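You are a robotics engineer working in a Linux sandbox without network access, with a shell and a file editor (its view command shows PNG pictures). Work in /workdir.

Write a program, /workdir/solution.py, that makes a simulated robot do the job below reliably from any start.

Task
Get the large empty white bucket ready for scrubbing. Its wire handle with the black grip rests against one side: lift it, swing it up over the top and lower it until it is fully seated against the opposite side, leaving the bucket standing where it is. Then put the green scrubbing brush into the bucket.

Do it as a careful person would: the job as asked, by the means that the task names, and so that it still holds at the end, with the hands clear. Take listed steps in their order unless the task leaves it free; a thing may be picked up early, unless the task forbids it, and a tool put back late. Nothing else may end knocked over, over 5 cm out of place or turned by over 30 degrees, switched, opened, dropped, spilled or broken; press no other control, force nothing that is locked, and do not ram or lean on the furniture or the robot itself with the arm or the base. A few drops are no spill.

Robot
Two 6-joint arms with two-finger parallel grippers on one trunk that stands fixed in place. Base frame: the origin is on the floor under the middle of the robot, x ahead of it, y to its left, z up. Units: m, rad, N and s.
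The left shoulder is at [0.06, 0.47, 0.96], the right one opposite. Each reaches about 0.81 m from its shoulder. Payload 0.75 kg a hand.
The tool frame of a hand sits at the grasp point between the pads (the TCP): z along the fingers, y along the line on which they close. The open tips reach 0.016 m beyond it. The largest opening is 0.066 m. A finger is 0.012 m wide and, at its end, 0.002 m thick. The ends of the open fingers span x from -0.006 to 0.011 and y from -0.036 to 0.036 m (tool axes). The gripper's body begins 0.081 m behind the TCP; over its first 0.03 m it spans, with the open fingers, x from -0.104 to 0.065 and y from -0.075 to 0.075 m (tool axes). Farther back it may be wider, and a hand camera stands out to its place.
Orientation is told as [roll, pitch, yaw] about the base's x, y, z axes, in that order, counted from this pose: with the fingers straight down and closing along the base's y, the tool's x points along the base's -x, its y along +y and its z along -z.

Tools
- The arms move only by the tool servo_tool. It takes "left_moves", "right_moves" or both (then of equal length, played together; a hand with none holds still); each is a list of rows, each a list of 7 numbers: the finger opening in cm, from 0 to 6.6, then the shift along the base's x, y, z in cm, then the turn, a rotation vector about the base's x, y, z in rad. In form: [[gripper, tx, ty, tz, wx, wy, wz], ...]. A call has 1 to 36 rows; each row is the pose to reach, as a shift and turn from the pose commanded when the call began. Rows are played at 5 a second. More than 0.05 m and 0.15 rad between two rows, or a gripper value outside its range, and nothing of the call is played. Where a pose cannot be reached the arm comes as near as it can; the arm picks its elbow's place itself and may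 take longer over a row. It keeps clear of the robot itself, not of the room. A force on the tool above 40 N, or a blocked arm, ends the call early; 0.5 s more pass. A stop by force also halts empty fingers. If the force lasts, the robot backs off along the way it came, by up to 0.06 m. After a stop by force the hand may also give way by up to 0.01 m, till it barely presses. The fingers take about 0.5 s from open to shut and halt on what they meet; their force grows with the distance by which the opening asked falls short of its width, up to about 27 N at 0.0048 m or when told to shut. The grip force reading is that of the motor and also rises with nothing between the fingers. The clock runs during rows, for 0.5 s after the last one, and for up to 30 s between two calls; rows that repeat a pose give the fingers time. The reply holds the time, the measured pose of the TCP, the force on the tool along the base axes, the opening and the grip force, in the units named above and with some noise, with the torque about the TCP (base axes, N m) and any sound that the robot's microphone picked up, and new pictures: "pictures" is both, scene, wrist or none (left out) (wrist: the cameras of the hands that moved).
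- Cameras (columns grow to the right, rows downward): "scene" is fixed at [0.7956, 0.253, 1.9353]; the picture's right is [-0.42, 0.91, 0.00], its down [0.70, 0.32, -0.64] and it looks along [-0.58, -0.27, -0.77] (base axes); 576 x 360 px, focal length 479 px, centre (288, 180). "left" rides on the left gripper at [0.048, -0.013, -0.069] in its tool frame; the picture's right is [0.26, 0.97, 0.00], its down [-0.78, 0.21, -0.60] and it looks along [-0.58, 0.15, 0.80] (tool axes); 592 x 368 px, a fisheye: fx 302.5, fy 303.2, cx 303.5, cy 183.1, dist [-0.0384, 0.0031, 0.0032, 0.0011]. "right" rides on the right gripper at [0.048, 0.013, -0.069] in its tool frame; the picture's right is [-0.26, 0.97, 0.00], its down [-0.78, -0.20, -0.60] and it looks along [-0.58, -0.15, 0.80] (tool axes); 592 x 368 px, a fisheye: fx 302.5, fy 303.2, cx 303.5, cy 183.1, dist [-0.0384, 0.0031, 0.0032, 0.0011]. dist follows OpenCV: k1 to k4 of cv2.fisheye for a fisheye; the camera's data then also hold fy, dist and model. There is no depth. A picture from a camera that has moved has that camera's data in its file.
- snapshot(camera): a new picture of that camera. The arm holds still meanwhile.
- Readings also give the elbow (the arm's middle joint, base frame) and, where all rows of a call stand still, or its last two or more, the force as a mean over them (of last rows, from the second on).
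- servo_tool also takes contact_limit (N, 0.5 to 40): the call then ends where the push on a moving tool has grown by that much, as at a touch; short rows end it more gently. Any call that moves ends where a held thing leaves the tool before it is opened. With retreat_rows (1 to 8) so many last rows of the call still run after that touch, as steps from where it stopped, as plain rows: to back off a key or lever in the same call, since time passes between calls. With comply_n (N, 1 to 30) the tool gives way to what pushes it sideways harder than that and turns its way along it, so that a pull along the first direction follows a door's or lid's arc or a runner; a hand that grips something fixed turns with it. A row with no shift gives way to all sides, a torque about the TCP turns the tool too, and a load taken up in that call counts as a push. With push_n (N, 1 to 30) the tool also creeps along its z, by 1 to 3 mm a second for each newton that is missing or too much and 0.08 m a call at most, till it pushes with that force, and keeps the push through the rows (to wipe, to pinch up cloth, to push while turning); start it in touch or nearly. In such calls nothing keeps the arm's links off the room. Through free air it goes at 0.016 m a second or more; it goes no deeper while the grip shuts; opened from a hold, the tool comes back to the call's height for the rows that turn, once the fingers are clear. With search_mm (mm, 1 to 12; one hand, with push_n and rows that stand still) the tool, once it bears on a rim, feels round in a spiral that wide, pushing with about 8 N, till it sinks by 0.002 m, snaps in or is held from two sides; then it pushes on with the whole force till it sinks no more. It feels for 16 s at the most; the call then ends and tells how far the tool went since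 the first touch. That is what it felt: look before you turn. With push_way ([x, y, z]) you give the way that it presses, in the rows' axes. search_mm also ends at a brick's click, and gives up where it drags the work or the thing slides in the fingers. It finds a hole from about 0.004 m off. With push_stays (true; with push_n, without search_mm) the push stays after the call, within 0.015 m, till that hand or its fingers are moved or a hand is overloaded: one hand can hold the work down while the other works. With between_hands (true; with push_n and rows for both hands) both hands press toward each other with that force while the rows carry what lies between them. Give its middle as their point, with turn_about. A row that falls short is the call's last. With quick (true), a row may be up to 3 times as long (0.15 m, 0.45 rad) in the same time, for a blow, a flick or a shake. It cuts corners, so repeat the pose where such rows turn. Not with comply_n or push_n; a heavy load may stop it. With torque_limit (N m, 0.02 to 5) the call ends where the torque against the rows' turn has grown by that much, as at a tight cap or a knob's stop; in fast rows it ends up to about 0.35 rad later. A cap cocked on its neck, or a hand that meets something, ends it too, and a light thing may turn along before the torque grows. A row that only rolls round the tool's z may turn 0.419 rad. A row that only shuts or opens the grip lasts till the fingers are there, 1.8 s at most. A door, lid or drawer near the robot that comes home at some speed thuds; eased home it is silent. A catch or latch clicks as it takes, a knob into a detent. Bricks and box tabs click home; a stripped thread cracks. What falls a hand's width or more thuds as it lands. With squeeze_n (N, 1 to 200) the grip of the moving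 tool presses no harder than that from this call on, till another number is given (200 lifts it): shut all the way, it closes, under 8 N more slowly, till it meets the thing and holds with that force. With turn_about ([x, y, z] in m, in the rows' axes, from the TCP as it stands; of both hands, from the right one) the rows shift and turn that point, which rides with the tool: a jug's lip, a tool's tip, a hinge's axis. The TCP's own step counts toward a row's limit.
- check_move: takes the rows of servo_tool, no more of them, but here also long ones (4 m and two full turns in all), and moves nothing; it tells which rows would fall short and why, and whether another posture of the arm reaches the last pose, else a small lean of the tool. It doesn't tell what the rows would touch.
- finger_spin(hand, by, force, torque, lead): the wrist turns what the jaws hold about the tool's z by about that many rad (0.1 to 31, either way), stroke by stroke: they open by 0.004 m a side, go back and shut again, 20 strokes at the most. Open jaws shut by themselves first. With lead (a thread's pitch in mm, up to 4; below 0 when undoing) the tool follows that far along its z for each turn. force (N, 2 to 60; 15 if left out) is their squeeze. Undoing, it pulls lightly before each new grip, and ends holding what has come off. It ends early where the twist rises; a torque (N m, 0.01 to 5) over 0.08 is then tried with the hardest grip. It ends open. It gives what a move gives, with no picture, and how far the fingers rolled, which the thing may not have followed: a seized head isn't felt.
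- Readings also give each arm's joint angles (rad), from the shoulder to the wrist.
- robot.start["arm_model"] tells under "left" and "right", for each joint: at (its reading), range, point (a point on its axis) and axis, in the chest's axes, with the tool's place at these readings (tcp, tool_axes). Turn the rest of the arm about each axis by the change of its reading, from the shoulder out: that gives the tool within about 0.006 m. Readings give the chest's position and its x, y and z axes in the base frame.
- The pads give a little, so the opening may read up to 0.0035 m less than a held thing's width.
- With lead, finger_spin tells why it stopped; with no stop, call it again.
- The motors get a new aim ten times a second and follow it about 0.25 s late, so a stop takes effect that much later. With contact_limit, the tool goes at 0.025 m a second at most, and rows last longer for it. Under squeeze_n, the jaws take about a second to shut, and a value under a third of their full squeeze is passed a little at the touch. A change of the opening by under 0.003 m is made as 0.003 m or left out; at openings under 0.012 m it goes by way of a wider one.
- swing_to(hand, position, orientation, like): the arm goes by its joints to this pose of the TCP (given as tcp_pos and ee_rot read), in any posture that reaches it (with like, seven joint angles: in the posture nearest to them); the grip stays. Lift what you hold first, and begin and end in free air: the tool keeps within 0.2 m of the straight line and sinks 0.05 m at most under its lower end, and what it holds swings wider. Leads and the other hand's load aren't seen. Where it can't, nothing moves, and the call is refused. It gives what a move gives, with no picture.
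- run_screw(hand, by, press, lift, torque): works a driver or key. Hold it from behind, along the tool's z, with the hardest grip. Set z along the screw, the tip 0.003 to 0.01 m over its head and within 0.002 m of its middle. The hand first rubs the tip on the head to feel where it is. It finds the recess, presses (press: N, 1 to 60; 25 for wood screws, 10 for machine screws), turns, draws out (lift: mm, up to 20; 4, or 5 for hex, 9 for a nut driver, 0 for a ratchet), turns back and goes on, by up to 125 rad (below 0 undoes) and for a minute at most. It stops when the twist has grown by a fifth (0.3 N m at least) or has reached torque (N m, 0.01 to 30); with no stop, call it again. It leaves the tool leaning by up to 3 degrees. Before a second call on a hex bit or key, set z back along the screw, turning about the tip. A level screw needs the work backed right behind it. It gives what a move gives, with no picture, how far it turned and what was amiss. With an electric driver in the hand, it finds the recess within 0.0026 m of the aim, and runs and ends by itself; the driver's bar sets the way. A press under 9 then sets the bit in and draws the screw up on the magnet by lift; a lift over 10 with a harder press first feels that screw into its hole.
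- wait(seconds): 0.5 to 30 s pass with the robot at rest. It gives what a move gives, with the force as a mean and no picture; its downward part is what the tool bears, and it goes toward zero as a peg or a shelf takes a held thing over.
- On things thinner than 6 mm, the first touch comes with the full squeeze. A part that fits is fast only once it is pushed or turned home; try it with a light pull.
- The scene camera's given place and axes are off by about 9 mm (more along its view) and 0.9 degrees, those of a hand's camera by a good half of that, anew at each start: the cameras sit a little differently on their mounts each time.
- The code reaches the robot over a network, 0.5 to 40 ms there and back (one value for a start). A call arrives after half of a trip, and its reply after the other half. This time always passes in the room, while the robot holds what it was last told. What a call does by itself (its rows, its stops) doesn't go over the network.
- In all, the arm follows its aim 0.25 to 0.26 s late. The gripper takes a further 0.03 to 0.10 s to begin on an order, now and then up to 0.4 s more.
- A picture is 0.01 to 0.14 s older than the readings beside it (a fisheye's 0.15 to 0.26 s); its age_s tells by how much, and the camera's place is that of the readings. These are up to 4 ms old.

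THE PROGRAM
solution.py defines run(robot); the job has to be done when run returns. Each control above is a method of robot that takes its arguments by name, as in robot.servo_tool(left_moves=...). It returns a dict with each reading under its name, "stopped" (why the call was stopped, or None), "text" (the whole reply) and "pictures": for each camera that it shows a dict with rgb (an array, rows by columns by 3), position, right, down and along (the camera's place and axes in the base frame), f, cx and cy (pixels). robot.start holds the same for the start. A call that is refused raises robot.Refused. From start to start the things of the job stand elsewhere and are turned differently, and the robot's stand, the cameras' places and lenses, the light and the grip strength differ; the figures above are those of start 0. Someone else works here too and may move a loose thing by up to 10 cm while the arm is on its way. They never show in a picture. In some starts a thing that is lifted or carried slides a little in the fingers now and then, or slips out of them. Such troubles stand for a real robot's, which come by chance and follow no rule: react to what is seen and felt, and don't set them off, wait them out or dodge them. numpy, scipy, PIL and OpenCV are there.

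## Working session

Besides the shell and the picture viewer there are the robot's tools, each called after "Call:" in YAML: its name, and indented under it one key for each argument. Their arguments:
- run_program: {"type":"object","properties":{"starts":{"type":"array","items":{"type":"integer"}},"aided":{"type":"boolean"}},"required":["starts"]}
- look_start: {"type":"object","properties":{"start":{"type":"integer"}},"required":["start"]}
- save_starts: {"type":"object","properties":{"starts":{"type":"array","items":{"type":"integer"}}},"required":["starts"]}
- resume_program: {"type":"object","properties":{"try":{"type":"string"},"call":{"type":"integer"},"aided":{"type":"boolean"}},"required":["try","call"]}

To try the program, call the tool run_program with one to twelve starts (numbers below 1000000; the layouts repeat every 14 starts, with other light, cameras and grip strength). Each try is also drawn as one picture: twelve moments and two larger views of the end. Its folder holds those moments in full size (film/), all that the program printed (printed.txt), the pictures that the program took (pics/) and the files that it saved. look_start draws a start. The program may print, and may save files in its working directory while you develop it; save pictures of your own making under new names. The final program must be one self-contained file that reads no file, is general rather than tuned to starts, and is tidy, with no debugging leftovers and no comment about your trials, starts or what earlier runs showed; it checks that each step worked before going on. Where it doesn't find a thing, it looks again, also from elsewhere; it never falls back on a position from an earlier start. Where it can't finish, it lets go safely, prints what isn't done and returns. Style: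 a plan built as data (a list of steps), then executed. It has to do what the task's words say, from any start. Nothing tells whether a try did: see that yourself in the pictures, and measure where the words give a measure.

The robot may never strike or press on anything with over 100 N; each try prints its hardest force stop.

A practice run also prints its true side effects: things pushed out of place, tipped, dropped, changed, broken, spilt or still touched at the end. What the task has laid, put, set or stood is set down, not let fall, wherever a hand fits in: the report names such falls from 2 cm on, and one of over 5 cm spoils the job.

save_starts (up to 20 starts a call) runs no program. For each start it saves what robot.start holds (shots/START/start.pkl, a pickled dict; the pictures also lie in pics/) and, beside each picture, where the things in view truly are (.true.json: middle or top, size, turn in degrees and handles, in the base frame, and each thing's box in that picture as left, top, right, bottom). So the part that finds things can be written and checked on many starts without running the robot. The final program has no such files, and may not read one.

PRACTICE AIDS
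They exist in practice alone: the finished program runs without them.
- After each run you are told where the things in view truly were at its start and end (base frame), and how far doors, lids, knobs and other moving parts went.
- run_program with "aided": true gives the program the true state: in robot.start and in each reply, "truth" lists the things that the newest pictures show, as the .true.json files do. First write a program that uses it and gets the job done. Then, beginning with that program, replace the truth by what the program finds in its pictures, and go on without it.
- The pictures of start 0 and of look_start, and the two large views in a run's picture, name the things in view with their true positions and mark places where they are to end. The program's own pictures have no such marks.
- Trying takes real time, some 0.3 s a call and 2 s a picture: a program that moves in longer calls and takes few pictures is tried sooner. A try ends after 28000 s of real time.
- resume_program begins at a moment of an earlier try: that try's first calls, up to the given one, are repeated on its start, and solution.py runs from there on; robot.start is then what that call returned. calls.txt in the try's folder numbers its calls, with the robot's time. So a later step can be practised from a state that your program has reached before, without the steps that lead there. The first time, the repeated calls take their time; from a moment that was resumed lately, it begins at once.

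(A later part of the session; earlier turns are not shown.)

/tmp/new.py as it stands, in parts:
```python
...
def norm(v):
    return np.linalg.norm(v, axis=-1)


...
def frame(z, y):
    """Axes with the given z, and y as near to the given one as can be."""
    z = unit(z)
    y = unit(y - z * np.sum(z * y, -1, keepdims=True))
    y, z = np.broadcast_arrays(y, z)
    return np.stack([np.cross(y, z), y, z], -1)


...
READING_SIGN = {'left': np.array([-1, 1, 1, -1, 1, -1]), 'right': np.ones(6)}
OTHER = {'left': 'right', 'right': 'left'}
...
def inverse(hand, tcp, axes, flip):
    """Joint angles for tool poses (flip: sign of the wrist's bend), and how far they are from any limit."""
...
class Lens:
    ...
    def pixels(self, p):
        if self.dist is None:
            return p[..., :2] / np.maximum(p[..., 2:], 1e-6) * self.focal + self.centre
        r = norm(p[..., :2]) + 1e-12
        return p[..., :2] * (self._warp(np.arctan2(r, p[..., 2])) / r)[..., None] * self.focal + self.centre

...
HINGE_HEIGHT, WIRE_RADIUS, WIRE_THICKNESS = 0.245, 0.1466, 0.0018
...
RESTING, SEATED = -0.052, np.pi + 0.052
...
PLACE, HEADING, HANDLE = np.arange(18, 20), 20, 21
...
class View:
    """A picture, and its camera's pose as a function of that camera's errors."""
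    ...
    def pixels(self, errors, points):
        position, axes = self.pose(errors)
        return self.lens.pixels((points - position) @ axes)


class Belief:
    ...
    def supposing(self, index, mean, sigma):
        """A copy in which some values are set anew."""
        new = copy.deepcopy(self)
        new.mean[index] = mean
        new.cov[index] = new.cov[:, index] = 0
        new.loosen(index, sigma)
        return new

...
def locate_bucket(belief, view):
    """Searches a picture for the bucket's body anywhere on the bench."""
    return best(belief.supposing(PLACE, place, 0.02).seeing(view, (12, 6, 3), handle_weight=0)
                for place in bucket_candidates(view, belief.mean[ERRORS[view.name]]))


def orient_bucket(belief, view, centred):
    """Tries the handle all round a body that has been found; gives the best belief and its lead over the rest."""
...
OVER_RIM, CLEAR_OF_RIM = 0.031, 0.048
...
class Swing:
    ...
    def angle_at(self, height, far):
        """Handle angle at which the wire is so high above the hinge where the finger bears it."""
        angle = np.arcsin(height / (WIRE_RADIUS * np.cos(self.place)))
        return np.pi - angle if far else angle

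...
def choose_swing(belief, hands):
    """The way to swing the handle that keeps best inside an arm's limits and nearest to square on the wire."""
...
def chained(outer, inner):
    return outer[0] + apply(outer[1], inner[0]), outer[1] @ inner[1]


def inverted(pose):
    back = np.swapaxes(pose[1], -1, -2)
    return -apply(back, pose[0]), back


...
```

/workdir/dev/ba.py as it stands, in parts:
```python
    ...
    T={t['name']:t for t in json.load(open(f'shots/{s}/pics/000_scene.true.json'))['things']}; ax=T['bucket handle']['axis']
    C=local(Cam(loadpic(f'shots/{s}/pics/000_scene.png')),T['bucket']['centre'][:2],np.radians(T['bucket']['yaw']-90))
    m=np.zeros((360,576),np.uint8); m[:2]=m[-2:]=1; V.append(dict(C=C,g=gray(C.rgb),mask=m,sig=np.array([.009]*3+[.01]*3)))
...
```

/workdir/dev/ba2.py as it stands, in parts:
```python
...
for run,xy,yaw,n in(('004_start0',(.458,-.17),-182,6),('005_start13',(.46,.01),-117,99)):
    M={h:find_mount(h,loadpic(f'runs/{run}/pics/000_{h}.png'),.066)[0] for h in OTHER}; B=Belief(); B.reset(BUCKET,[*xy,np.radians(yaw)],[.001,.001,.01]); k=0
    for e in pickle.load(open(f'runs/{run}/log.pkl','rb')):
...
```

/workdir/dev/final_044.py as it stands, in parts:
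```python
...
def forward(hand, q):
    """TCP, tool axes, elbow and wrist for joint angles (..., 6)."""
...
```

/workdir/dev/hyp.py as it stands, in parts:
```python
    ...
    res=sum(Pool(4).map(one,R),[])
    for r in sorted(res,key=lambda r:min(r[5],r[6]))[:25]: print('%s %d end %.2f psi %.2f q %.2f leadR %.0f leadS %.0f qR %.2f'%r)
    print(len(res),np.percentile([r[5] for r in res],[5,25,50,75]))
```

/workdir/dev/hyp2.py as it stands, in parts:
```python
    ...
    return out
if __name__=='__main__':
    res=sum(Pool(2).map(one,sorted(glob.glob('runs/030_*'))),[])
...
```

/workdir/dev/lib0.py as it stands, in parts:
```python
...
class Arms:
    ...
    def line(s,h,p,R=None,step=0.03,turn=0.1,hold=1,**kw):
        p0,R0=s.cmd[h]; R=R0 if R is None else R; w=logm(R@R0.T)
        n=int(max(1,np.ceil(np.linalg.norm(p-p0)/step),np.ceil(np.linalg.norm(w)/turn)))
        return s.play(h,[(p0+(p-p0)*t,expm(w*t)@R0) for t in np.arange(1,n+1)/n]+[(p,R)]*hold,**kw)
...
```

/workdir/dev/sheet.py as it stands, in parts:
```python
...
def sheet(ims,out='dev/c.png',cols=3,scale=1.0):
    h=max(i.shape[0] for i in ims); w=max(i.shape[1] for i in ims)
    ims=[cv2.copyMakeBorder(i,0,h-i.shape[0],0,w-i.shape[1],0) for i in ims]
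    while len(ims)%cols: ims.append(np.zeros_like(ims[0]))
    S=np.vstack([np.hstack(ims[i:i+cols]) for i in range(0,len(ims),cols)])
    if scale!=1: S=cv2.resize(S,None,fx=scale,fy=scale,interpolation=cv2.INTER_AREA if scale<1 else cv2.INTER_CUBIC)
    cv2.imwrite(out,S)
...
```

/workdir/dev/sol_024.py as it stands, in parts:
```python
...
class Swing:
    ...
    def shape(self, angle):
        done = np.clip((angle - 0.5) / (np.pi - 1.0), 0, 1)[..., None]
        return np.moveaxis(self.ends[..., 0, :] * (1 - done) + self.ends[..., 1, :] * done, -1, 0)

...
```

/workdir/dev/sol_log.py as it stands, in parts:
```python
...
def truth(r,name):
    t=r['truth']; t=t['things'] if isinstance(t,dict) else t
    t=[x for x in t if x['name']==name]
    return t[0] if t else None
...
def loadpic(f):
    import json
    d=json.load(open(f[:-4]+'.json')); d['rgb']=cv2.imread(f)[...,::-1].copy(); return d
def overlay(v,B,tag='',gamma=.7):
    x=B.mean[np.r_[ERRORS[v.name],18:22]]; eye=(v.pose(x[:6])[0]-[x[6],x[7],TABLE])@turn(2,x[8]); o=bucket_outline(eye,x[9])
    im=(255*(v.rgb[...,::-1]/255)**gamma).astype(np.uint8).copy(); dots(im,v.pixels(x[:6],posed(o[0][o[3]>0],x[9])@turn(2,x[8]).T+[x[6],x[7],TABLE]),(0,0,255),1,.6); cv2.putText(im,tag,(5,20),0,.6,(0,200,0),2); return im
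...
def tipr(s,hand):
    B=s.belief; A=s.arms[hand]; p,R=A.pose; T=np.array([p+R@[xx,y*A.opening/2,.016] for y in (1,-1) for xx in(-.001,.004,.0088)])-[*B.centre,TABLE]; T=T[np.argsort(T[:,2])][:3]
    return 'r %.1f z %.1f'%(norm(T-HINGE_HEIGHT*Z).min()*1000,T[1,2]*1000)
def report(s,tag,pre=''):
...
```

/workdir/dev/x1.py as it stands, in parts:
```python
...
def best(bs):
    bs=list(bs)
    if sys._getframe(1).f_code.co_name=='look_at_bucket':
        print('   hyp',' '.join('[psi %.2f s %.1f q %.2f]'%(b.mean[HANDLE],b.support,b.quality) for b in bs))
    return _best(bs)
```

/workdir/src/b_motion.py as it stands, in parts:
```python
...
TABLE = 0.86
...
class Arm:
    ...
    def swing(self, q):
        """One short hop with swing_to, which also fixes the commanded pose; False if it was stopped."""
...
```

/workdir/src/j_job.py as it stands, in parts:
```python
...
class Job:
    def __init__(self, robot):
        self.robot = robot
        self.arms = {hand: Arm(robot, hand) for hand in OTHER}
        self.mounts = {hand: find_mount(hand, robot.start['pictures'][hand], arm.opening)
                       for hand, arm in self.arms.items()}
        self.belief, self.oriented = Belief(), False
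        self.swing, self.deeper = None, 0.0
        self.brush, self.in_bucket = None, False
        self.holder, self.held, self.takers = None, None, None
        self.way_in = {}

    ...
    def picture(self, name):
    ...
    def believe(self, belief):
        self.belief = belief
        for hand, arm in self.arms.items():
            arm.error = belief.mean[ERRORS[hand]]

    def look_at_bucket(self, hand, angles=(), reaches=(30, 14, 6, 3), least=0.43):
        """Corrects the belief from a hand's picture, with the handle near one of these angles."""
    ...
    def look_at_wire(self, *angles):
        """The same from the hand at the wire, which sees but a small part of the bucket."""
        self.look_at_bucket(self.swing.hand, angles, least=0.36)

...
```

View /workdir/runs/045_start5007/film.png

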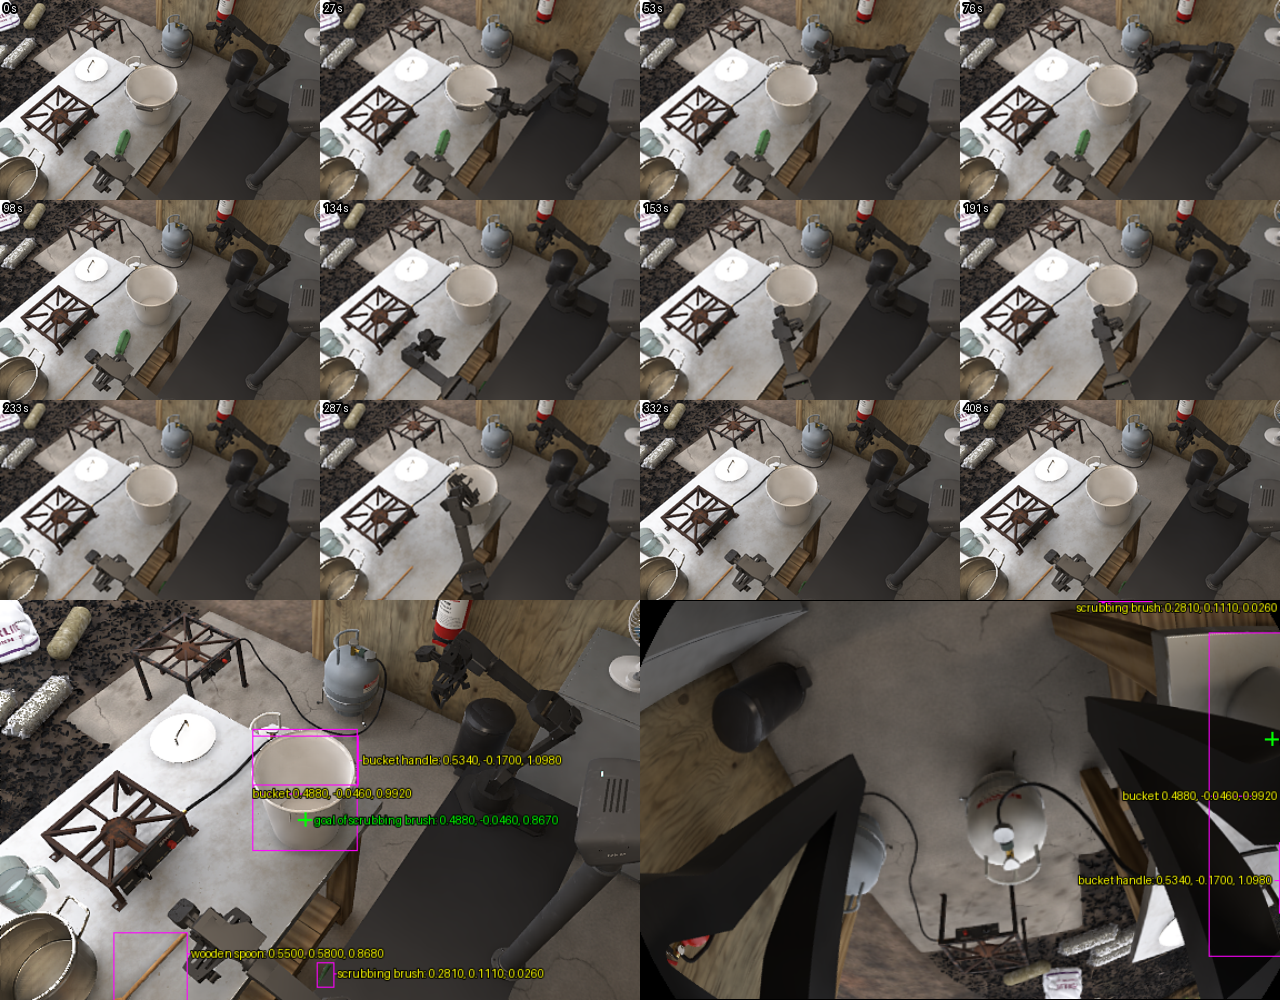

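```bash
cd /workdir && sed -n 95,220p src/g_carry.py; ls runs | tr '\n' ' ' | tail -c 3000
```

```text
            apart = abs(grid - np.reshape(cells[-1][1:], (2, 1, 1)))
            choice = np.where(apart.max(0) > 1, np.inf, total[level] + 1e-3 * apart.sum(0))
            cells.append((level, *np.unravel_index(choice.argmin(), choice.shape)))
        level, offset, tilt = np.array(cells[::-1]).T
        offset, tilt = (np.r_[uniform_filter1d(v, 3)[:-1], v[-1]] for v in (OFFSETS[offset], TILTS[tilt]))
        ways.append((cost, poses_in_bucket(hand, held, centre, facing, heights[level], offset, tilt)[:2]))
    return min(ways, key=lambda way: way[0], default=(np.inf, None))


def hands_apart(giver, taker):
    """Least distance between two hands at the brush, as either comes or goes."""
    pairs = [(giver.spheres(a), taker.spheres(b)) for a, b in ((0, 0), (0.03, 0), (0.07, 0), (0, 0.03), (0, 0.07))]
    return min((sphere_distance(first[0], *second) - first[1]).min() for first, second in pairs)


def plan_meeting(giver, taker, centre):
    """Cost and pose of the brush at which two hands can both hold it, low and above the bench if they can."""
    places = np.array(list(itertools.product(np.arange(0.3, 0.5, 0.045), np.arange(-0.15, 0.3, 0.05),
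                                             np.arange(1.0, 1.4, 0.06))))
    places = places[bucket_distance(places, centre) > 0.1]
    yaw, roll, pitch = np.array(list(itertools.product(np.arange(16) * np.pi / 8, np.arange(-4, 5) * 0.4,
                                                       (-0.4, 0, 0.4)))).T
    axes = turn(2, yaw) @ turn(1, pitch) @ turn(0, roll)
    cost = 3 * (places[:, 2:] - 1) + 8 * np.maximum(0.4 - places[:, :1], 0) + 0.3 * (1 - axes[:, 2, 2])
    for grasp in (giver, taker):
        wrists = places[:, None] + axes @ (grasp.pose[0] - HAND * grasp.pose[1][:, 2])
        cost[norm(wrists - SHOULDER[grasp.hand]) > UPPER_ARM + FOREARM] = np.inf
    for grasp in (giver, taker):
        i, j = np.nonzero(np.isfinite(cost))
        cost[i, j] += reach_cost(grasp, (places[i], axes[j]), centre, 0.025)
    i, j = np.nonzero(np.isfinite(cost))
    postures = {grasp.hand: inverse(grasp.hand, *grasp.tool((places[i], axes[j])), 1)[0] for grasp in (giver, taker)}
    first, second = (arm_spheres(hand, q, np.zeros((0, 4)))[0] for hand, q in postures.items())
    cost[i, j] += shortfall(norm(first[:, None] - second[:, :, None]).min((1, 2)), 0.12, 0.18)
    i, j = np.unravel_index(cost.argmin(), cost.shape)
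    return cost[i, j], (places[i], axes[j])


def placing_grasps(centre):
    """Grasps of either hand from which it can set the brush down in the bucket, with what that costs."""
    grasps = [grasp for hand in OTHER for grasp in all_grasps(hand, [0])]
    for grasp in grasps:
        grasp.cost = plan_descent(grasp.hand, inverted(grasp.pose), centre)[0]
    return [grasp for grasp in grasps if np.isfinite(grasp.cost)]


def plan_passing(givers, takers, centre):
    """The cheapest way from one of some grasps to one of others: cost, both grasps and the pose at which they meet."""
    pairs = [(giver.cost + taker.cost + 1.5 + shortfall(hands_apart(giver, taker), 0.008, 0.02), giver, taker)
             for giver in givers for taker in takers if giver.hand != taker.hand]
    ways = [(np.inf, None, None, None)]
    for cost, giver, taker in sorted(pairs, key=lambda pair: pair[0])[:30]:
        if cost + 1 < min(way[0] for way in ways):
            extra, meeting = plan_meeting(giver, taker, centre)
            ways.append((cost + extra, giver, taker, meeting))
    return min(ways, key=lambda way: way[0])


def choose_pick(brush, centre, takers):
    """The grasp with which to take the brush off the bench, judged by the whole way to the bucket's floor."""
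    rolls = [0] if brush[1][2, 2] > 0.7 else [-np.sign(brush[1][2, 1]) * np.pi / 2]
    grasps = [grasp for hand in OTHER for grasp in all_grasps(hand, rolls)]
    for grasp in grasps:
        grasp.cost += reach_cost(grasp, brush, centre, 0.008)
    grasps = [grasp for grasp in grasps if np.isfinite(grasp.cost)]
    ways = [(grasp.cost + plan_descent(grasp.hand, inverted(grasp.pose), centre)[0], grasp) for grasp in grasps]
    cost, grasp = min(ways + [plan_passing(grasps, takers, centre)[:2]], key=lambda way: way[0])
    if not np.isfinite(cost):
        raise Trouble('there is no way to take the brush from where it lies to the floor of the bucket')
    return grasp


def plan_laying_aside(grasp, centre):
    """A pose at which a hand can leave the brush on the free part of the bench."""
    options = [((x, y, TABLE + height), turn(2, yaw) @ turn(0, roll))
               for x in np.arange(0.35, 0.52, 0.04) for y in np.arange(0.05, 0.36, 0.04)
               for yaw in np.arange(16) * np.pi / 8 for roll, height, _ in RESTING_WAYS
               if norm(centre - (x, y)) > 0.22]
    places, axes = map(np.array, zip(*options))
    cost = reach_cost(grasp, (places, axes), centre, 0.008) + 5 * abs(places[:, 0] - 0.42) + (1 - axes[:, 2, 2])
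    if not np.isfinite(cost.min()):
        raise Trouble('there is no free place on the bench within reach')
    return places[cost.argmin()], axes[cost.argmin()]
002_start1 003_start0 004_start0 005_start13 008_start13 009_start13 010_start2 011_start2 012_start2 013_start2 014_start16 015_start3 016_start4 017_start0 017_start13 018_start0 018_start13 019_start10 019_start4 020_start10 020_start4 021_start4 021_start9 022_start0 022_start1 022_start4 022_start5 023_start4 023_start5 024_start0 024_start1 024_start4 024_start5 025_start0 025_start1 025_start11 025_start13 025_start2 025_start5 025_start6 025_start9 026_start11 026_start13 026_start2 026_start3 026_start7 026_start9 027_start100 027_start101 027_start102 027_start103 027_start104 027_start105 027_start106 027_start107 027_start108 027_start109 027_start110 027_start111 028_start103 028_start104 028_start110 029_start104 029_start107 029_start108 029_start14 029_start15 029_start18 029_start19 029_start2 029_start25 029_start27 030_start102 030_start104 030_start107 030_start111 030_start112 030_start113 030_start115 030_start118 030_start119 030_start121 030_start122 030_start125 031_start121 032_start104 033_start104 033_start118 033_start119 033_start121 033_start128 033_start131 033_start132 033_start134 033_start135 033_start137 033_start138 033_start139 034_start200 034_start201 034_start202 034_start203 034_start204 034_start205 034_start206 034_start207 034_start208 034_start209 034_start210 034_start211 035_start205 036_start205 037_start205 038_start205 039_start201 040_start201 041_start112 041_start121 041_start201 041_start205 042_start3012 042_start3013 042_start3014 042_start3015 042_start3016 042_start3017 042_start3018 042_start3019 042_start3020 042_start3021 042_start3022 042_start3023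 043_start202 043_start205 043_start207 043_start210 043_start211 043_start3014 044_start5006 044_start5007 044_start5008 044_start5009 044_start5010 044_start5011 044_start5012 044_start5013 044_start5014 044_start5015 044_start5016 044_start5017 045_start5007 045_start5009 045_start5015 
```

```bash
cd /workdir && grep -n -E " 1(2[5-9]|3[0-7])\.[0-9] s" runs/045_start5007/calls.txt; echo; grep -n -E " 1(1[5-9]|2[0-9]|3[0-7])\.[0-9] s" runs/044_start5007/calls.txt; ls runs/045_start5007/film; python3 - <<'EOF'
import pickle,sys,numpy as np
sys.path.insert(0,'dev')
exec(open('dev/final_044.py').read())
np.set_printoptions(suppress=True,precision=3,linewidth=200)
L=pickle.load(open('runs/045_start5007/log.pkl','rb'))
v,b,t,step=L[21]
print(step,v['q'],forward('left',v['q']+b['mean'][:6])[0], b['mean'][18:20])
print(t if not isinstance(t,dict) else {k:(x if k!='things' else [y['name'] for y in x]) for k,x in t.items()})
EOF
```

```text
83:83 126.2 s servo_tool
84:84 128.0 s servo_tool
85:85 129.0 s wait
86:86 129.1 s snapshot
87:87 132.2 s servo_tool
88:88 133.8 s wait
89:89 135.1 s servo_tool
90:90 136.4 s servo_tool
91:91 137.2 s swing_to

75:75 116.4 s servo_tool
76:76 117.1 s servo_tool
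77:77 117.9 s servo_tool
78:78 118.9 s wait
79:79 119.0 s snapshot
80:80 119.8 s servo_tool
81:81 121.1 s servo_tool
82:82 122.8 s servo_tool
83:83 123.9 s wait
84:84 123.9 s snapshot
85:85 126.6 s servo_tool
86:86 128.2 s wait
87:87 129.5 s servo_tool
88:88 131.3 s servo_tool
89:89 132.0 s swing_to
90:90 137.0 s servo_tool
00_0s.png
01_27s.png
02_53s.png
03_76s.png
04_98s.png
05_134s.png
06_153s.png
07_191s.png
08_233s.png
09_287s.png
10_332s.png
11_408s.png
pick up the brush [-0.087  0.298  1.744 -1.148  0.937  1.754] [0.528 0.279 0.987] [ 0.491 -0.037]
[{'name': 'bucket handle', 'centre': [0.534, -0.17, 1.098], 'handles': [[0.539, -0.182, 1.097]], 'moves': 'turns', 'axis': [-0.94, -0.35, 0.0], 'pivot': [0.488, -0.046, 1.105], 'now': -93.0, 'shut_open': [93.0, -93.0]}, {'name': 'scrubbing brush', 'centre': [0.545, 0.252, 0.949], 'size': [0.163, 0.063, 0.084], 'yaw': -69.0, 'tilt': 1, 'foot_top_z': [0.906, 0.992], 'handles': [[0.541, 0.261, 0.982]]}, {'name': 'bucket', 'centre': [0.488, -0.046, 0.992], 'size': [0.28, 0.276, 0.265], 'yaw': -160.0, 'tilt': 0, 'foot_top_z': [0.86, 1.125]}, {'name': 'bench burner spark button', 'centre': [0.734, 0.27, 0.923], 'moves': 'slides', 'axis': [1.0, 0.0, 0.0], 'now': -0.0, 'shut_open': [0.0, 0.006]}, {'name': 'bench burner knob', 'centre': [0.732, 0.378, 0.923], 'handles': [[0.72, 0.378, 0.923]], 'moves': 'turns', 'axis': [-1.0, 0.0, 0.0], 'pivot': [0.744, 0.378, 0.923], 'now': 0.0, 'shut_open': [0.0, 160.0]}, {'name': 'wooden spoon', 'centre': [0.55, 0.58, 0.868], 'size': [0.299, 0.048, 0.016], 'yaw': 88.0, 'tilt': 0, 'foot_top_z': [0.86, 0.876], 'handles': [[0.547, 0.521, 0.866]]}]
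```

```bash
cd /workdir && ls shots | tr '\n' ' '; echo; ls shots/0 shots/0/pics; cat dev/plan14.py; cat dev/hdr.py; cat dev/ed.py; cat dev/faults.py
```

```text
0 1 10 11 12 13 14 15 16 17 18 19 2 20 21 22 23 24 25 26 27 28 29 3 30 31 32 33 34 35 36 37 38 39 4 40 41 5 6 7 8 9 
shots/0:
pics
start.pkl

shots/0/pics:
000_left.json
000_left.png
000_left.true.json
000_right.json
000_right.png
000_right.true.json
000_scene.json
000_scene.png
000_scene.true.json
exec(open('dev/hdr.py').read())
def desc(g):
    z=g.pose[1][:,2]; end=np.sign(g.pose[0][0]); return '%s end%+d t%.0f cam-%s'%(g.hand[0],end,np.degrees(np.arcsin(abs(z[0]))),'out' if g.pose[1][0,0]*end>0 else 'in')
for s in map(int,sys.argv[1:]):
    c,_,b,yaw=LAY[s]; R=turn(2,yaw); brush=(np.r_[b,TABLE+BAR_HEIGHT]-R@[.0086,0,0],R); t=time.time()
    T=placing_grasps(c); sw=None
    try: g=choose_pick(brush,c,T)
    except Trouble as e: print(s,e); continue
    d=plan_descent(g.hand,inverted(g.pose),c)[0]; cost,_,tk,m=plan_passing([g],T,c)
    print(s,'pick',desc(g),'%.1f direct %.1f pass %.1f'%(g.cost,d+g.cost,cost),tk and (desc(tk),'%.1f apart %.3f'%(tk.cost,hands_apart(g,tk)),m[0],rpy(m[1])),'%.1fs'%(time.time()-t))
import glob,sys,json,time; sys.path.insert(0,'dev'); from sheet import sheet; from zoom import zoom
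for f in sorted(glob.glob('src/[a-y]_*.py'))+['dev/util.py']: exec(open(f).read())
LAY=[]
for s in range(14):
    T={t['name']:t for t in json.load(open(f'shots/{s}/pics/000_scene.true.json'))['things']}
    LAY.append((np.array(T['bucket']['centre'][:2]),np.radians(T['bucket']['yaw']-90),np.array(T['scrubbing brush']['centre'][:2]),np.radians(T['scrubbing brush']['yaw'])))
def rep(f,old,new):
    s=open(f).read(); assert s.count(old)==1,(f,old,s.count(old)); open(f,'w').write(s.replace(old,new))
def between(f,a,b,new):
    s=open(f).read(); i=s.index(a); j=s.index(b,i); open(f,'w').write(s[:i]+new+s[j:])

FIRED=set()
def once(tag):
    if tag not in FIRED: FIRED.add(tag); raise Trouble('INJECTED '+tag)
_lab=Job.look_at_brush
def lab(s,hand,shift,*a,**k):
    r=_lab(s,hand,shift,*a,**k)
    if shift==0.003: once('last look, '+('passing' if s.holder else 'picking'))
    return r
Job.look_at_brush=lab
_ch=Job.check_hold
def ch(s):
    _ch(s)
    if s.arms[s.holder].pose[0][2]<1.05 and LAST['step'].startswith('set the brush'):
        s.arms[s.holder].adrift=True; once('deep in the bucket')
Job.check_hold=ch
```

```bash
cd /workdir && cat > solution.py <<'EOF'
def run(robot):
    s = robot.start
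    print(s.get('stopped'))
    print(s['text'][:1500])
    for i in range(3):
        r = robot.snapshot(camera='scene')
EOF
```

```text
(no output)
```

Call:
resume_program:
  try: "045_start5007"
  call: 87

```text
start 5007: the program ran to its end; ended at 132 s after 3 calls; force stops 0; side effects: brush on the floor; picture: runs/046_start5007/film.png
truly, at the start (base frame, m): bucket handle middle [0.442, 0.078, 1.098], turned to 93.0 degrees (shut 93.0, open -93.0); scrubbing brush middle [0.494, 0.234, 0.902], turned -69.0 degrees; bucket middle [0.49, -0.046, 0.992], turned -159.0 degrees; wooden spoon middle [0.55, 0.58, 0.868], turned 88.0 degrees
truly, at the end (base frame, m): bucket handle middle [0.534, -0.17, 1.098], turned to -93.0 degrees (shut 93.0, open -93.0); bucket middle [0.488, -0.046, 0.992], turned -160.0 degrees; bench burner spark button middle [0.734, 0.27, 0.923], slid to -0.0 (shut 0.0, open 0.006); bench burner knob middle [0.732, 0.378, 0.923], turned to 0.0 degrees (shut 0.0, open 160.0); wooden spoon middle [0.55, 0.58, 0.868], turned 88.0 degrees
truly, parts that move: bucket handle turns from 93 (shut) to -93 (open) degrees: 93 at the start, -93 to 93 on the way, -93 at the end; bench burner spark button slides from 0 (shut) to 6 (open) mm: -0 at the start, -0 to -0 on the way, -0 at the end; bench burner knob turns from 0 (shut) to 160 (open) degrees: 0 at the start, 0 to 0 on the way, 0 at the end
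stopped in row 8 (left hand): the held thing left the tool; the commanded pose is now the measured one
time: 132.2
left_tcp_pos: [0.4173, 0.2825, 1.0886]
left_ee_rot: [0.134, -1.11, -1.969]
left_contact_force: [0.4, 0.4, 0.5]
left_ft_torque: [0.16, 0.0, -0.02]
left_finger_gap: 0.0
left_grip_force: 24.7
left_joint angles: [0.035, 0.171, 0.0, 1.632, 1.077, 1.655, -1.941]
left_elbow: [0.169, 0.466, 1.2458]
right_tcp_pos: [0.2896, -0.4742, 1.1532]
right_ee_rot: [-0.049, 0.037, -0.021]
right_contact_force: [-0.9, -0.3, -1.8]
right_ft_torque: [0.1, 0.04, 0.05]
right_finger_gap: 0.0655
right_grip_force: 0.0
right_joint angles: [0.023, -0.356, 0.0, 1.62, -0.051, 1.918, 0.024]
right_elbow: [0.011, -0.4709, 1.262]
left joints allow a turn about the tool's z of: [1.047, -4.887]
chest position: [-0.0002, -0.0001, 0.96]
chest axes: [[1.0, 0.0, 0.0], [0.0, 1.0, 0.0], [0.0, 0.0, 1.0]]
stopped in row 8 (left hand): the held thing left the tool; the commanded pose is now the measured one
```

Call:
resume_program:
  try: "044_start5007"
  call: 85

```text
start 5007: the program ran to its end; ended at 127 s after 3 calls; force stops 0; side effects: scrubbing brush was let fall 4 cm into its place; picture: runs/047_start5007/film.png
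truly, at the start (base frame, m): bucket handle middle [0.442, 0.078, 1.098], turned to 93.0 degrees (shut 93.0, open -93.0); scrubbing brush middle [0.494, 0.234, 0.902], turned -69.0 degrees; bucket middle [0.49, -0.046, 0.992], turned -159.0 degrees; wooden spoon middle [0.55, 0.58, 0.868], turned 88.0 degrees
truly, at the end (base frame, m): bucket handle middle [0.536, -0.171, 1.098], turned to -93.0 degrees (shut 93.0, open -93.0); scrubbing brush middle [0.384, 0.256, 0.902], turned -107.0 degrees; bucket middle [0.489, -0.046, 0.992], turned -159.0 degrees; bench burner spark button middle [0.734, 0.27, 0.923], slid to -0.0 (shut 0.0, open 0.006); bench burner knob middle [0.732, 0.378, 0.923], turned to 0.0 degrees (shut 0.0, open 160.0); wooden spoon middle [0.55, 0.58, 0.868], turned 88.0 degrees
truly, parts that move: bucket handle turns from 93 (shut) to -93 (open) degrees: 93 at the start, -93 to 93 on the way, -93 at the end; bench burner spark button slides from 0 (shut) to 6 (open) mm: -0 at the start, -0 to -0 on the way, -0 at the end; bench burner knob turns from 0 (shut) to 160 (open) degrees: 0 at the start, 0 to 0 on the way, 0 at the end
stopped in row 7 (left hand): the held thing left the tool; the commanded pose is now the measured one
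time: 126.6
left_tcp_pos: [0.3583, 0.2262, 0.9936]
left_ee_rot: [0.345, -0.972, -2.028]
left_contact_force: [3.3, -1.2, 0.2]
left_ft_torque: [0.17, -0.1, -0.04]
left_finger_gap: 0.0
left_grip_force: 26.0
left_joint angles: [0.239, 0.005, 0.0, 2.128, 1.159, 1.136, -2.213]
left_elbow: [0.119, 0.455, 1.2598]
right_tcp_pos: [0.2892, -0.4768, 1.1542]
right_ee_rot: [-0.045, 0.042, -0.007]
right_contact_force: [-0.8, 0.0, -1.8]
right_ft_torque: [0.1, 0.0, 0.05]
right_finger_gap: 0.0648
right_grip_force: 0.0
right_joint angles: [0.009, -0.354, 0.0, 1.614, -0.047, 1.923, -0.002]
right_elbow: [0.012, -0.4699, 1.262]
left joints allow a turn about the tool's z of: [0.698, -5.236]
chest position: [-0.0002, -0.0001, 0.96]
chest axes: [[1.0, 0.0, 0.0], [0.0, 1.0, 0.0], [0.0, 0.0, 1.0]]
stopped in row 7 (left hand): the held thing left the tool; the commanded pose is now the measured one
```

```bash
cd /workdir && cp dev/final_044.py solution.py && ls runs | tail -4
```

```text
045_start5009
045_start5015
046_start5007
047_start5007
```

```bash
cd /workdir && cat > dev/edge1.py <<'EOF'
exec(open('dev/hdr.py').read())
ims=[]
for s in range(14):
    T={t['name']:t for t in json.load(open(f'shots/{s}/pics/000_scene.true.json'))['things']}
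    p=loadpic(f'shots/{s}/pics/000_scene.png'); v=View(p)
    xs=np.arange(0.1,0.85,0.002); ys=np.arange(0.7,-0.5,-0.002)
    G=np.stack(np.meshgrid(xs,ys),-1); G=np.dstack([G,np.full(G.shape[:2],TABLE)])
    px=v.pixels(np.zeros(6),G); im=cv2.remap(p['rgb'][...,::-1].copy(),px.astype(np.float32),None,cv2.INTER_LINEAR)
    for x in (0.2,0.3,0.4,0.5,0.6):
        c=int((x-0.1)/0.002); cv2.line(im,(c,0),(c,600),(0,0,255),1); cv2.putText(im,'%.1f'%x,(c-12,590),0,.45,(0,255,255),1)
    for y in (-.4,-.2,0,.2,.4):
        r=int((0.7-y)/0.002); cv2.putText(im,'%.1f'%y,(2,r),0,.45,(0,255,255),1)
    cv2.putText(im,str(s),(5,20),0,.7,(0,255,0),2); ims.append(im)
    print(s,'bucket',T['bucket']['centre'][:2],'brush',T['scrubbing brush']['centre'][:2],'knob',T.get('bench burner knob',{}).get('centre'))
sheet(ims,cols=7,scale=.72)
EOF
python3 dev/edge1.py; python3 dev/plan14.py 0 1 2 3 4 5 6 7 8 9 10 11 12 13
```

```text
0 bucket [0.458, -0.17] brush [0.365, 0.089] knob None
1 bucket [0.437, -0.142] brush [0.505, 0.128] knob None
2 bucket [0.372, 0.032] brush [0.336, 0.31] knob [0.632, 0.328, 0.923]
3 bucket [0.444, -0.087] brush [0.387, 0.36] knob None
4 bucket [0.482, -0.099] brush [0.391, 0.277] knob None
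5 bucket [0.437, -0.084] brush [0.431, 0.307] knob [0.632, 0.378, 0.923]
6 bucket [0.438, -0.015] brush [0.38, 0.24] knob [0.632, 0.428, 0.923]
7 bucket [0.445, -0.079] brush [0.368, 0.398] knob [0.632, 0.378, 0.923]
8 bucket [0.442, -0.084] brush [0.442, 0.282] knob None
9 bucket [0.49, -0.046] brush [0.494, 0.234] knob None
10 bucket [0.405, -0.015] brush [0.343, 0.272] knob [0.632, 0.428, 0.923]
11 bucket [0.381, -0.079] brush [0.473, 0.309] knob [0.632, 0.378, 0.923]
12 bucket [0.479, -0.095] brush [0.341, 0.161] knob None
13 bucket [0.46, 0.01] brush [0.41, 0.336] knob [0.632, 0.428, 0.923]
0 pick l end-1 t58 cam-in 0.8 direct inf pass 3.8 ('r end+1 t15 cam-out', '1.2 apart 0.016', array([0.39, 0.1 , 1.  ]), array([  46.,   23., -113.])) 9.4s
1 pick l end-1 t58 cam-in 0.5 direct inf pass 3.7 ('r end+1 t15 cam-out', '1.2 apart 0.016', array([0.39, 0.15, 1.  ]), array([ 69.,   0., -90.])) 8.9s
2 pick l end-1 t0 cam-in 0.1 direct 2.6 pass 8.3 ('r end+1 t58 cam-out', '5.5 apart 0.015', array([0.39, 0.1 , 1.24]), array([ 46.,   0., -90.])) 15.7s
3 pick l end-1 t45 cam-in 0.3 direct inf pass 5.3 ('r end+1 t30 cam-out', '2.7 apart 0.028', array([0.39, 0.2 , 1.  ]), array([ 69.,   0., -90.])) 9.3s
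4 pick l end+1 t58 cam-out 0.5 direct inf pass 5.1 ('r end-1 t30 cam-out', '2.7 apart 0.027', array([0.39, 0.15, 1.  ]), array([-46., -23.,  68.])) 9.4s
5 pick l end+1 t58 cam-in 0.6 direct inf pass 4.8 ('r end-1 t15 cam-out', '1.9 apart 0.016', array([0.345, 0.2  , 1.   ]), array([-46., -23.,  90.])) 9.1s
6 pick l end+1 t30 cam-in 0.3 direct 7.1 pass 6.3 ('r end-1 t45 cam-out', '3.6 apart 0.027', array([0.435, 0.   , 1.24 ]), array([-46.,   0.,  90.])) 11.1s
7 pick l end+1 t45 cam-in 0.3 direct inf pass 5.0 ('r end-1 t30 cam-out', '2.4 apart 0.028', array([0.345, 0.2  , 1.   ]), array([-46., -23.,  68.])) 6.0s
8 pick l end-1 t58 cam-in 0.9 direct inf pass 5.9 ('r end+1 t30 cam-out', '2.8 apart 0.027', array([0.39, 0.2 , 1.  ]), array([ 69.,   0., -90.])) 5.8s
9 pick l end-1 t58 cam-out 0.3 direct inf pass 7.9 ('r end+1 t15 cam-in', '5.5 apart 0.028', array([0.345, 0.15 , 1.   ]), array([  46.,   23., -113.])) 5.6s
10 pick l end-1 t0 cam-in 0.0 direct 5.6 pass 7.8 ('r end+1 t58 cam-out', '5.2 apart 0.015', array([0.39, 0.1 , 1.24]), array([ 46.,   0., -90.])) 10.4s
11 pick l end-1 t58 cam-in 0.9 direct 7.6 pass 4.9 ('r end+1 t15 cam-out', '1.4 apart 0.016', array([0.39, 0.05, 1.24]), array([ 46.,  23., -67.])) 8.4s
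12 pick l end+1 t45 cam-in 0.2 direct inf pass 4.9 ('r end-1 t30 cam-out', '2.7 apart 0.028', array([0.345, 0.2  , 1.   ]), array([-23., -23.,  68.])) 6.0s
13 pick l end+1 t15 cam-in 0.1 direct 6.0 pass 7.5 ('r end-1 t58 cam-out', '5.1 apart 0.028', array([0.435, 0.05 , 1.24 ]), array([-46.,   0.,  68.])) 9.5s
```

View /workdir/dev/c.png

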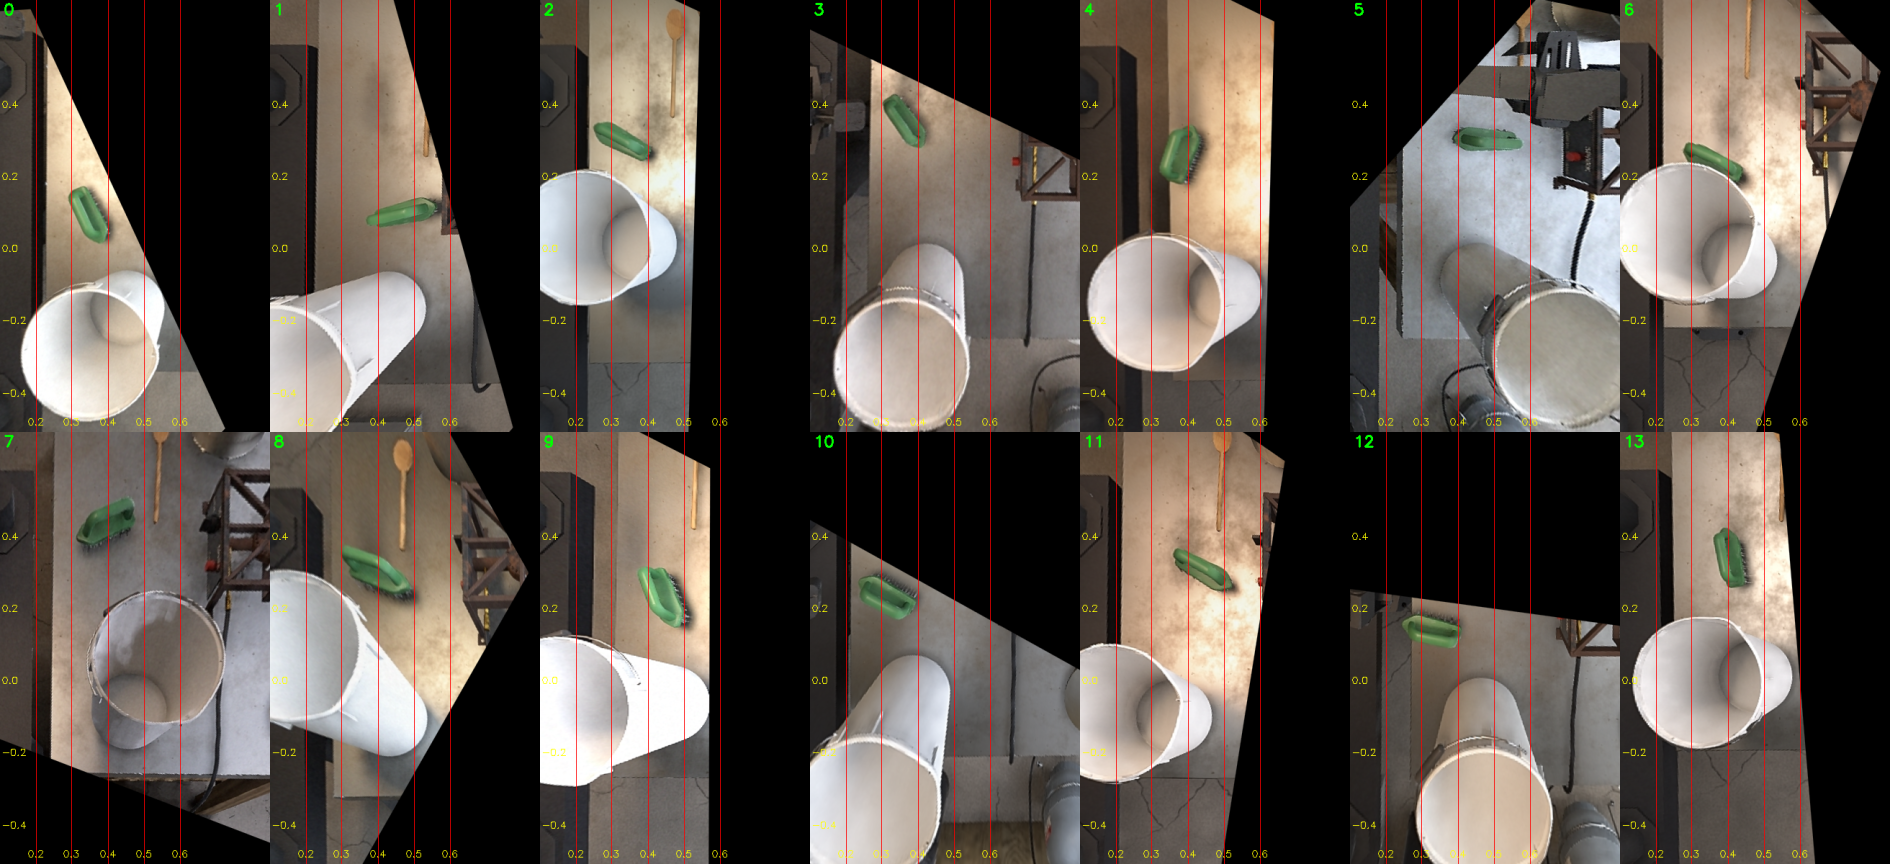

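```bash
cd /workdir && cat runs/044_start5015/pics/031_right.json; echo; cat runs/044_start5015/pics/000_right.json; echo; cat > dev/replay.py <<'EOF'
exec(open('dev/hdr.py').read())
import os
class Fake:
    class Refused(Exception): pass
def make(run):
    P=f'runs/{run}/pics/'
    start={'pictures':{n:loadpic(P+f'000_{n}.png') for n in ('left','right','scene')}}
    home=np.array([0,-0.337,1.584,0.002,1.901,0])
    given={}
    for h in OTHER:
        start[h+'_joint angles']=list(np.insert(home*READING_SIGN[h],2,0)); start[h+'_finger_gap']=0.066
        p=start['pictures'][h]; cam=np.array(p['position']),frame(p['along'],p['down'])
        given[h]=chained(inverted(forward(h,home)[:2]),cam)
    r=Fake(); r.start=start; J=Job(r); J.settle=lambda *a:None
    def show(name,flip=1):
        p=loadpic(P+name+'.png'); h=name.split('_')[1]
        if h!='scene':
            tool=chained((np.array(p['position']),frame(p['along'],p['down'])),inverted(given[h]))
            q=inverse(h,*tool,flip)[0]; J.arms[h].reading={h+'_joint angles':list(np.insert(q*READING_SIGN[h],2,0)),h+'_finger_gap':0.066}
        r.snapshot=lambda camera:{'pictures':{h:p}}
    return J,show
_best=best
def best(bs):
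    bs=list(bs)
    if sys._getframe(1).f_code.co_name=='look_at_bucket':
        print('   hyp',' '.join('[psi %.2f s %.1f q %.2f]'%(b.mean[HANDLE],b.support,b.quality) for b in bs))
    return _best(bs)
def tipr(s,hand):
    B=s.belief; A=s.arms[hand]; p,R=A.pose; T=np.array([p+R@[xx,y*A.opening/2,.016] for y in (1,-1) for xx in(-.001,.004,.0088)])-[*B.centre,TABLE]; T=T[np.argsort(T[:,2])][:3]
    return 'r %.1f z %.1f'%(norm(T-HINGE_HEIGHT*Z).min()*1000,T[1,2]*1000)
if __name__=='__main__':
    J,show=make('044_start5015'); print([m[1] for m in J.mounts.values()]); ims=[]
    _p=J.picture
    def pic(n):
        global V; V=_p(n); return V
    J.picture=pic
    def rep(tag): print(tag,tipr(J,'right'),(J.belief.mean[6:12]*1000).round(),J.belief.centre,np.degrees(J.belief.mean[HEADING]).round(1),'psi %.2f q %.2f'%(J.belief.mean[HANDLE],J.belief.quality)); ims.append(overlay(V,J.belief,tag))
    show('004_scene'); J.believe(locate_bucket(J.belief.supposing(HEADING,np.pi,.5),J.picture('scene')))
    show('007_right'); v=J.picture('right'); b,lead=orient_bucket(J.belief,v,locate_bucket(J.belief,v)); J.believe(b); rep('007')
    J.swing=choose_swing(J.belief,OTHER); print(J.swing)
    show('011_right'); J.look_at_bucket('right',reaches=(40,20,8,3)); rep('011')
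    show('016_right'); J.look_at_bucket('right'); rep('016')
    show('021_right'); J.look_at_bucket('right',least=.4); rep('021')
    raised=J.swing.angle_at(CLEAR_OF_RIM,False); print(raised)
    show('031_right'); J.look_at_wire(RESTING,raised); rep('031')
    show('035_right'); J.look_at_wire(RESTING,.8,1,1.2,SEATED); rep('035')
    sheet(ims,cols=3,scale=1)
EOF
python3 dev/replay.py
```

```text
{"position": [0.228, -0.0681, 1.1864], "right": [-0.1274, 0.5361, -0.8346], "down": [-0.2336, 0.8015, 0.5505], "along": [0.964, 0.2651, 0.0231], "f": 302.5, "cx": 303.5, "cy": 183.1, "fy": 303.2, "dist": [-0.0384, 0.0031, 0.0032, 0.0011], "model": "fisheye", "age_s": 0.238}
{"position": [0.2538, -0.4571, 1.2281], "right": [0.2556, 0.9668, -0.0019], "down": [0.7777, -0.2045, 0.5945], "along": [0.5743, -0.1535, -0.8042], "f": 302.5, "cx": 303.5, "cy": 183.1, "fy": 303.2, "dist": [-0.0384, 0.0031, 0.0032, 0.0011], "model": "fisheye", "age_s": 0.23}
[np.float64(0.9176354162924472), np.float64(0.9113386567015452)]
007 r 312.1 z 449.4 [ 1. -5. -3. 13. 19. 10.] [ 0.438 -0.079] 126.4 psi -0.06 q 0.64
Swing(hand='right', side=1, flip=1, place=np.float64(0.6), first_slant=np.float64(0.0), last_slant=np.float64(0.0))
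   hyp [psi -0.06 s 98.5 q 0.68] [psi -0.06 s 86.9 q 0.68]
011 r 295.2 z 451.8 [  2. -11.  -5.   6.  29.  16.] [ 0.438 -0.084] 126.1 psi -0.06 q 0.68
   hyp [psi -0.06 s 44.3 q 0.72] [psi -0.06 s 32.5 q 0.72]
016 r 208.2 z 285.2 [ 4. -3. -0. 14. 14.  9.] [ 0.439 -0.083] 126.2 psi -0.06 q 0.72
   hyp [psi -0.05 s 45.2 q 0.73] [psi -0.06 s 36.0 q 0.75]
021 r 148.8 z 293.6 [-0. -5. -3. 19. 14.  5.] [ 0.437 -0.084] 126.5 psi -0.05 q 0.73
0.40793347721779405
   hyp [psi -0.05 s 46.3 q 0.74] [psi 0.35 s 57.2 q 0.61] [psi -0.05 s 34.3 q 0.73] [psi 0.35 s 45.8 q 0.61]
031 r 136.5 z 289.1 [ 0. -3. -3. 18. 16.  7.] [ 0.437 -0.085] 127.0 psi 0.35 q 0.61
   hyp [psi -0.06 s 57.0 q 0.73] [psi 0.78 s 45.9 q 0.52] [psi 1.05 s 44.8 q 0.48] [psi 1.15 s 41.7 q 0.46] [psi 3.19 s 36.7 q 0.70] [psi -0.05 s 48.1 q 0.74] [psi 0.80 s 32.7 q 0.51] [psi 1.01 s 28.2 q 0.45] [psi 1.34 s 33.0 q 0.48] [psi 3.19 s 26.5 q 0.72]
035 r 141.2 z 337.5 [-2. -7. -7. 23. 26.  3.] [ 0.437 -0.085] 126.2 psi -0.06 q 0.73
```

View /workdir/dev/c.png

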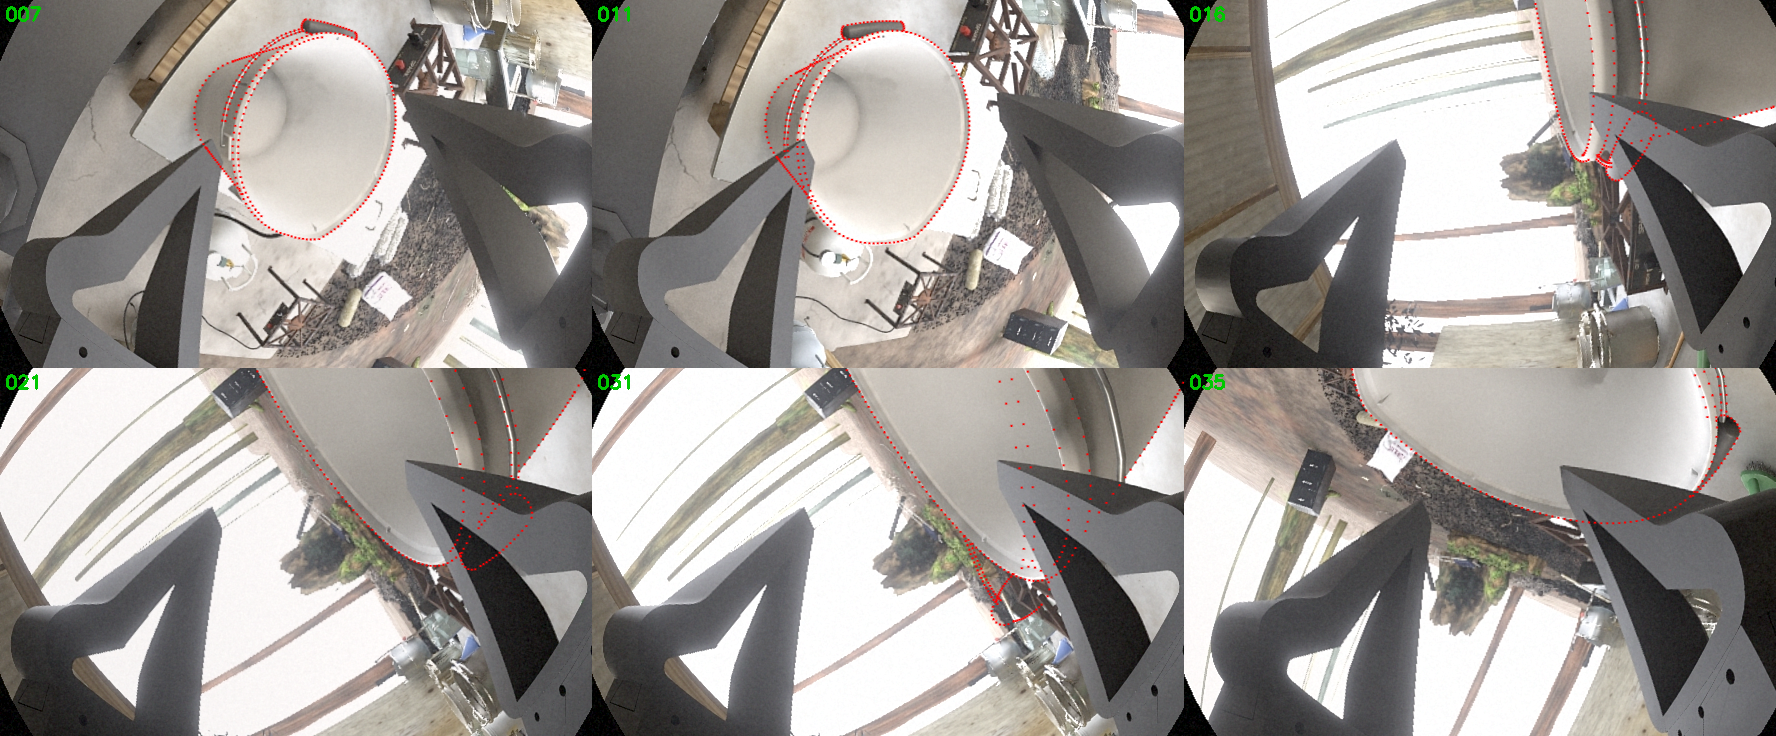

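```bash
cd /workdir && cat > dev/lift0.py <<'EOF'
exec(open('dev/hdr.py').read())
import os
D=[]
for f in sorted(glob.glob('runs/0[2-4][0-9]_*/log.pkl')):
    run=f.split('/')[1]
    if int(run[:3])<27: continue
    try: L=pickle.load(open(f,'rb'))
    except Exception as e: print(run,e); continue
    if not L or len(L[0])<4: continue
    for i,(v,b,t,step) in enumerate(L):
        if step and step.startswith(('lift','swing')) and i+1<len(L):
            psi=None
            if t:
                hd=truth({'truth':t},'bucket handle'); psi=hd and float(np.radians(90-hd['now']))
            D.append(dict(run=run,i=i,v=v,b=b,after=L[i+1][1],psi=psi,step=step,first=not L[i-1][3].startswith(step[:4])))
print(len(D),Counter((d['step'][:5],d['first'],d['psi'] is None) for d in D))
print(set(len(d['b']['mean']) for d in D), set(tuple(sorted(d['v'])) for d in D))
pickle.dump(D,open('dev/lifts.pkl','wb'))
EOF
python3 dev/lift0.py; nproc
```

```text
338 Counter({('swing', False, True): 124, ('swing', False, False): 45, ('lift ', True, True): 44, ('swing', True, True): 42, ('lift ', False, True): 31, ('lift ', True, False): 21, ('lift ', False, False): 16, ('swing', True, False): 15})
{22} {('blind', 'given', 'green', 'is_green', 'lens', 'mount', 'name', 'q', 'rgb', 'tones')}
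2
```

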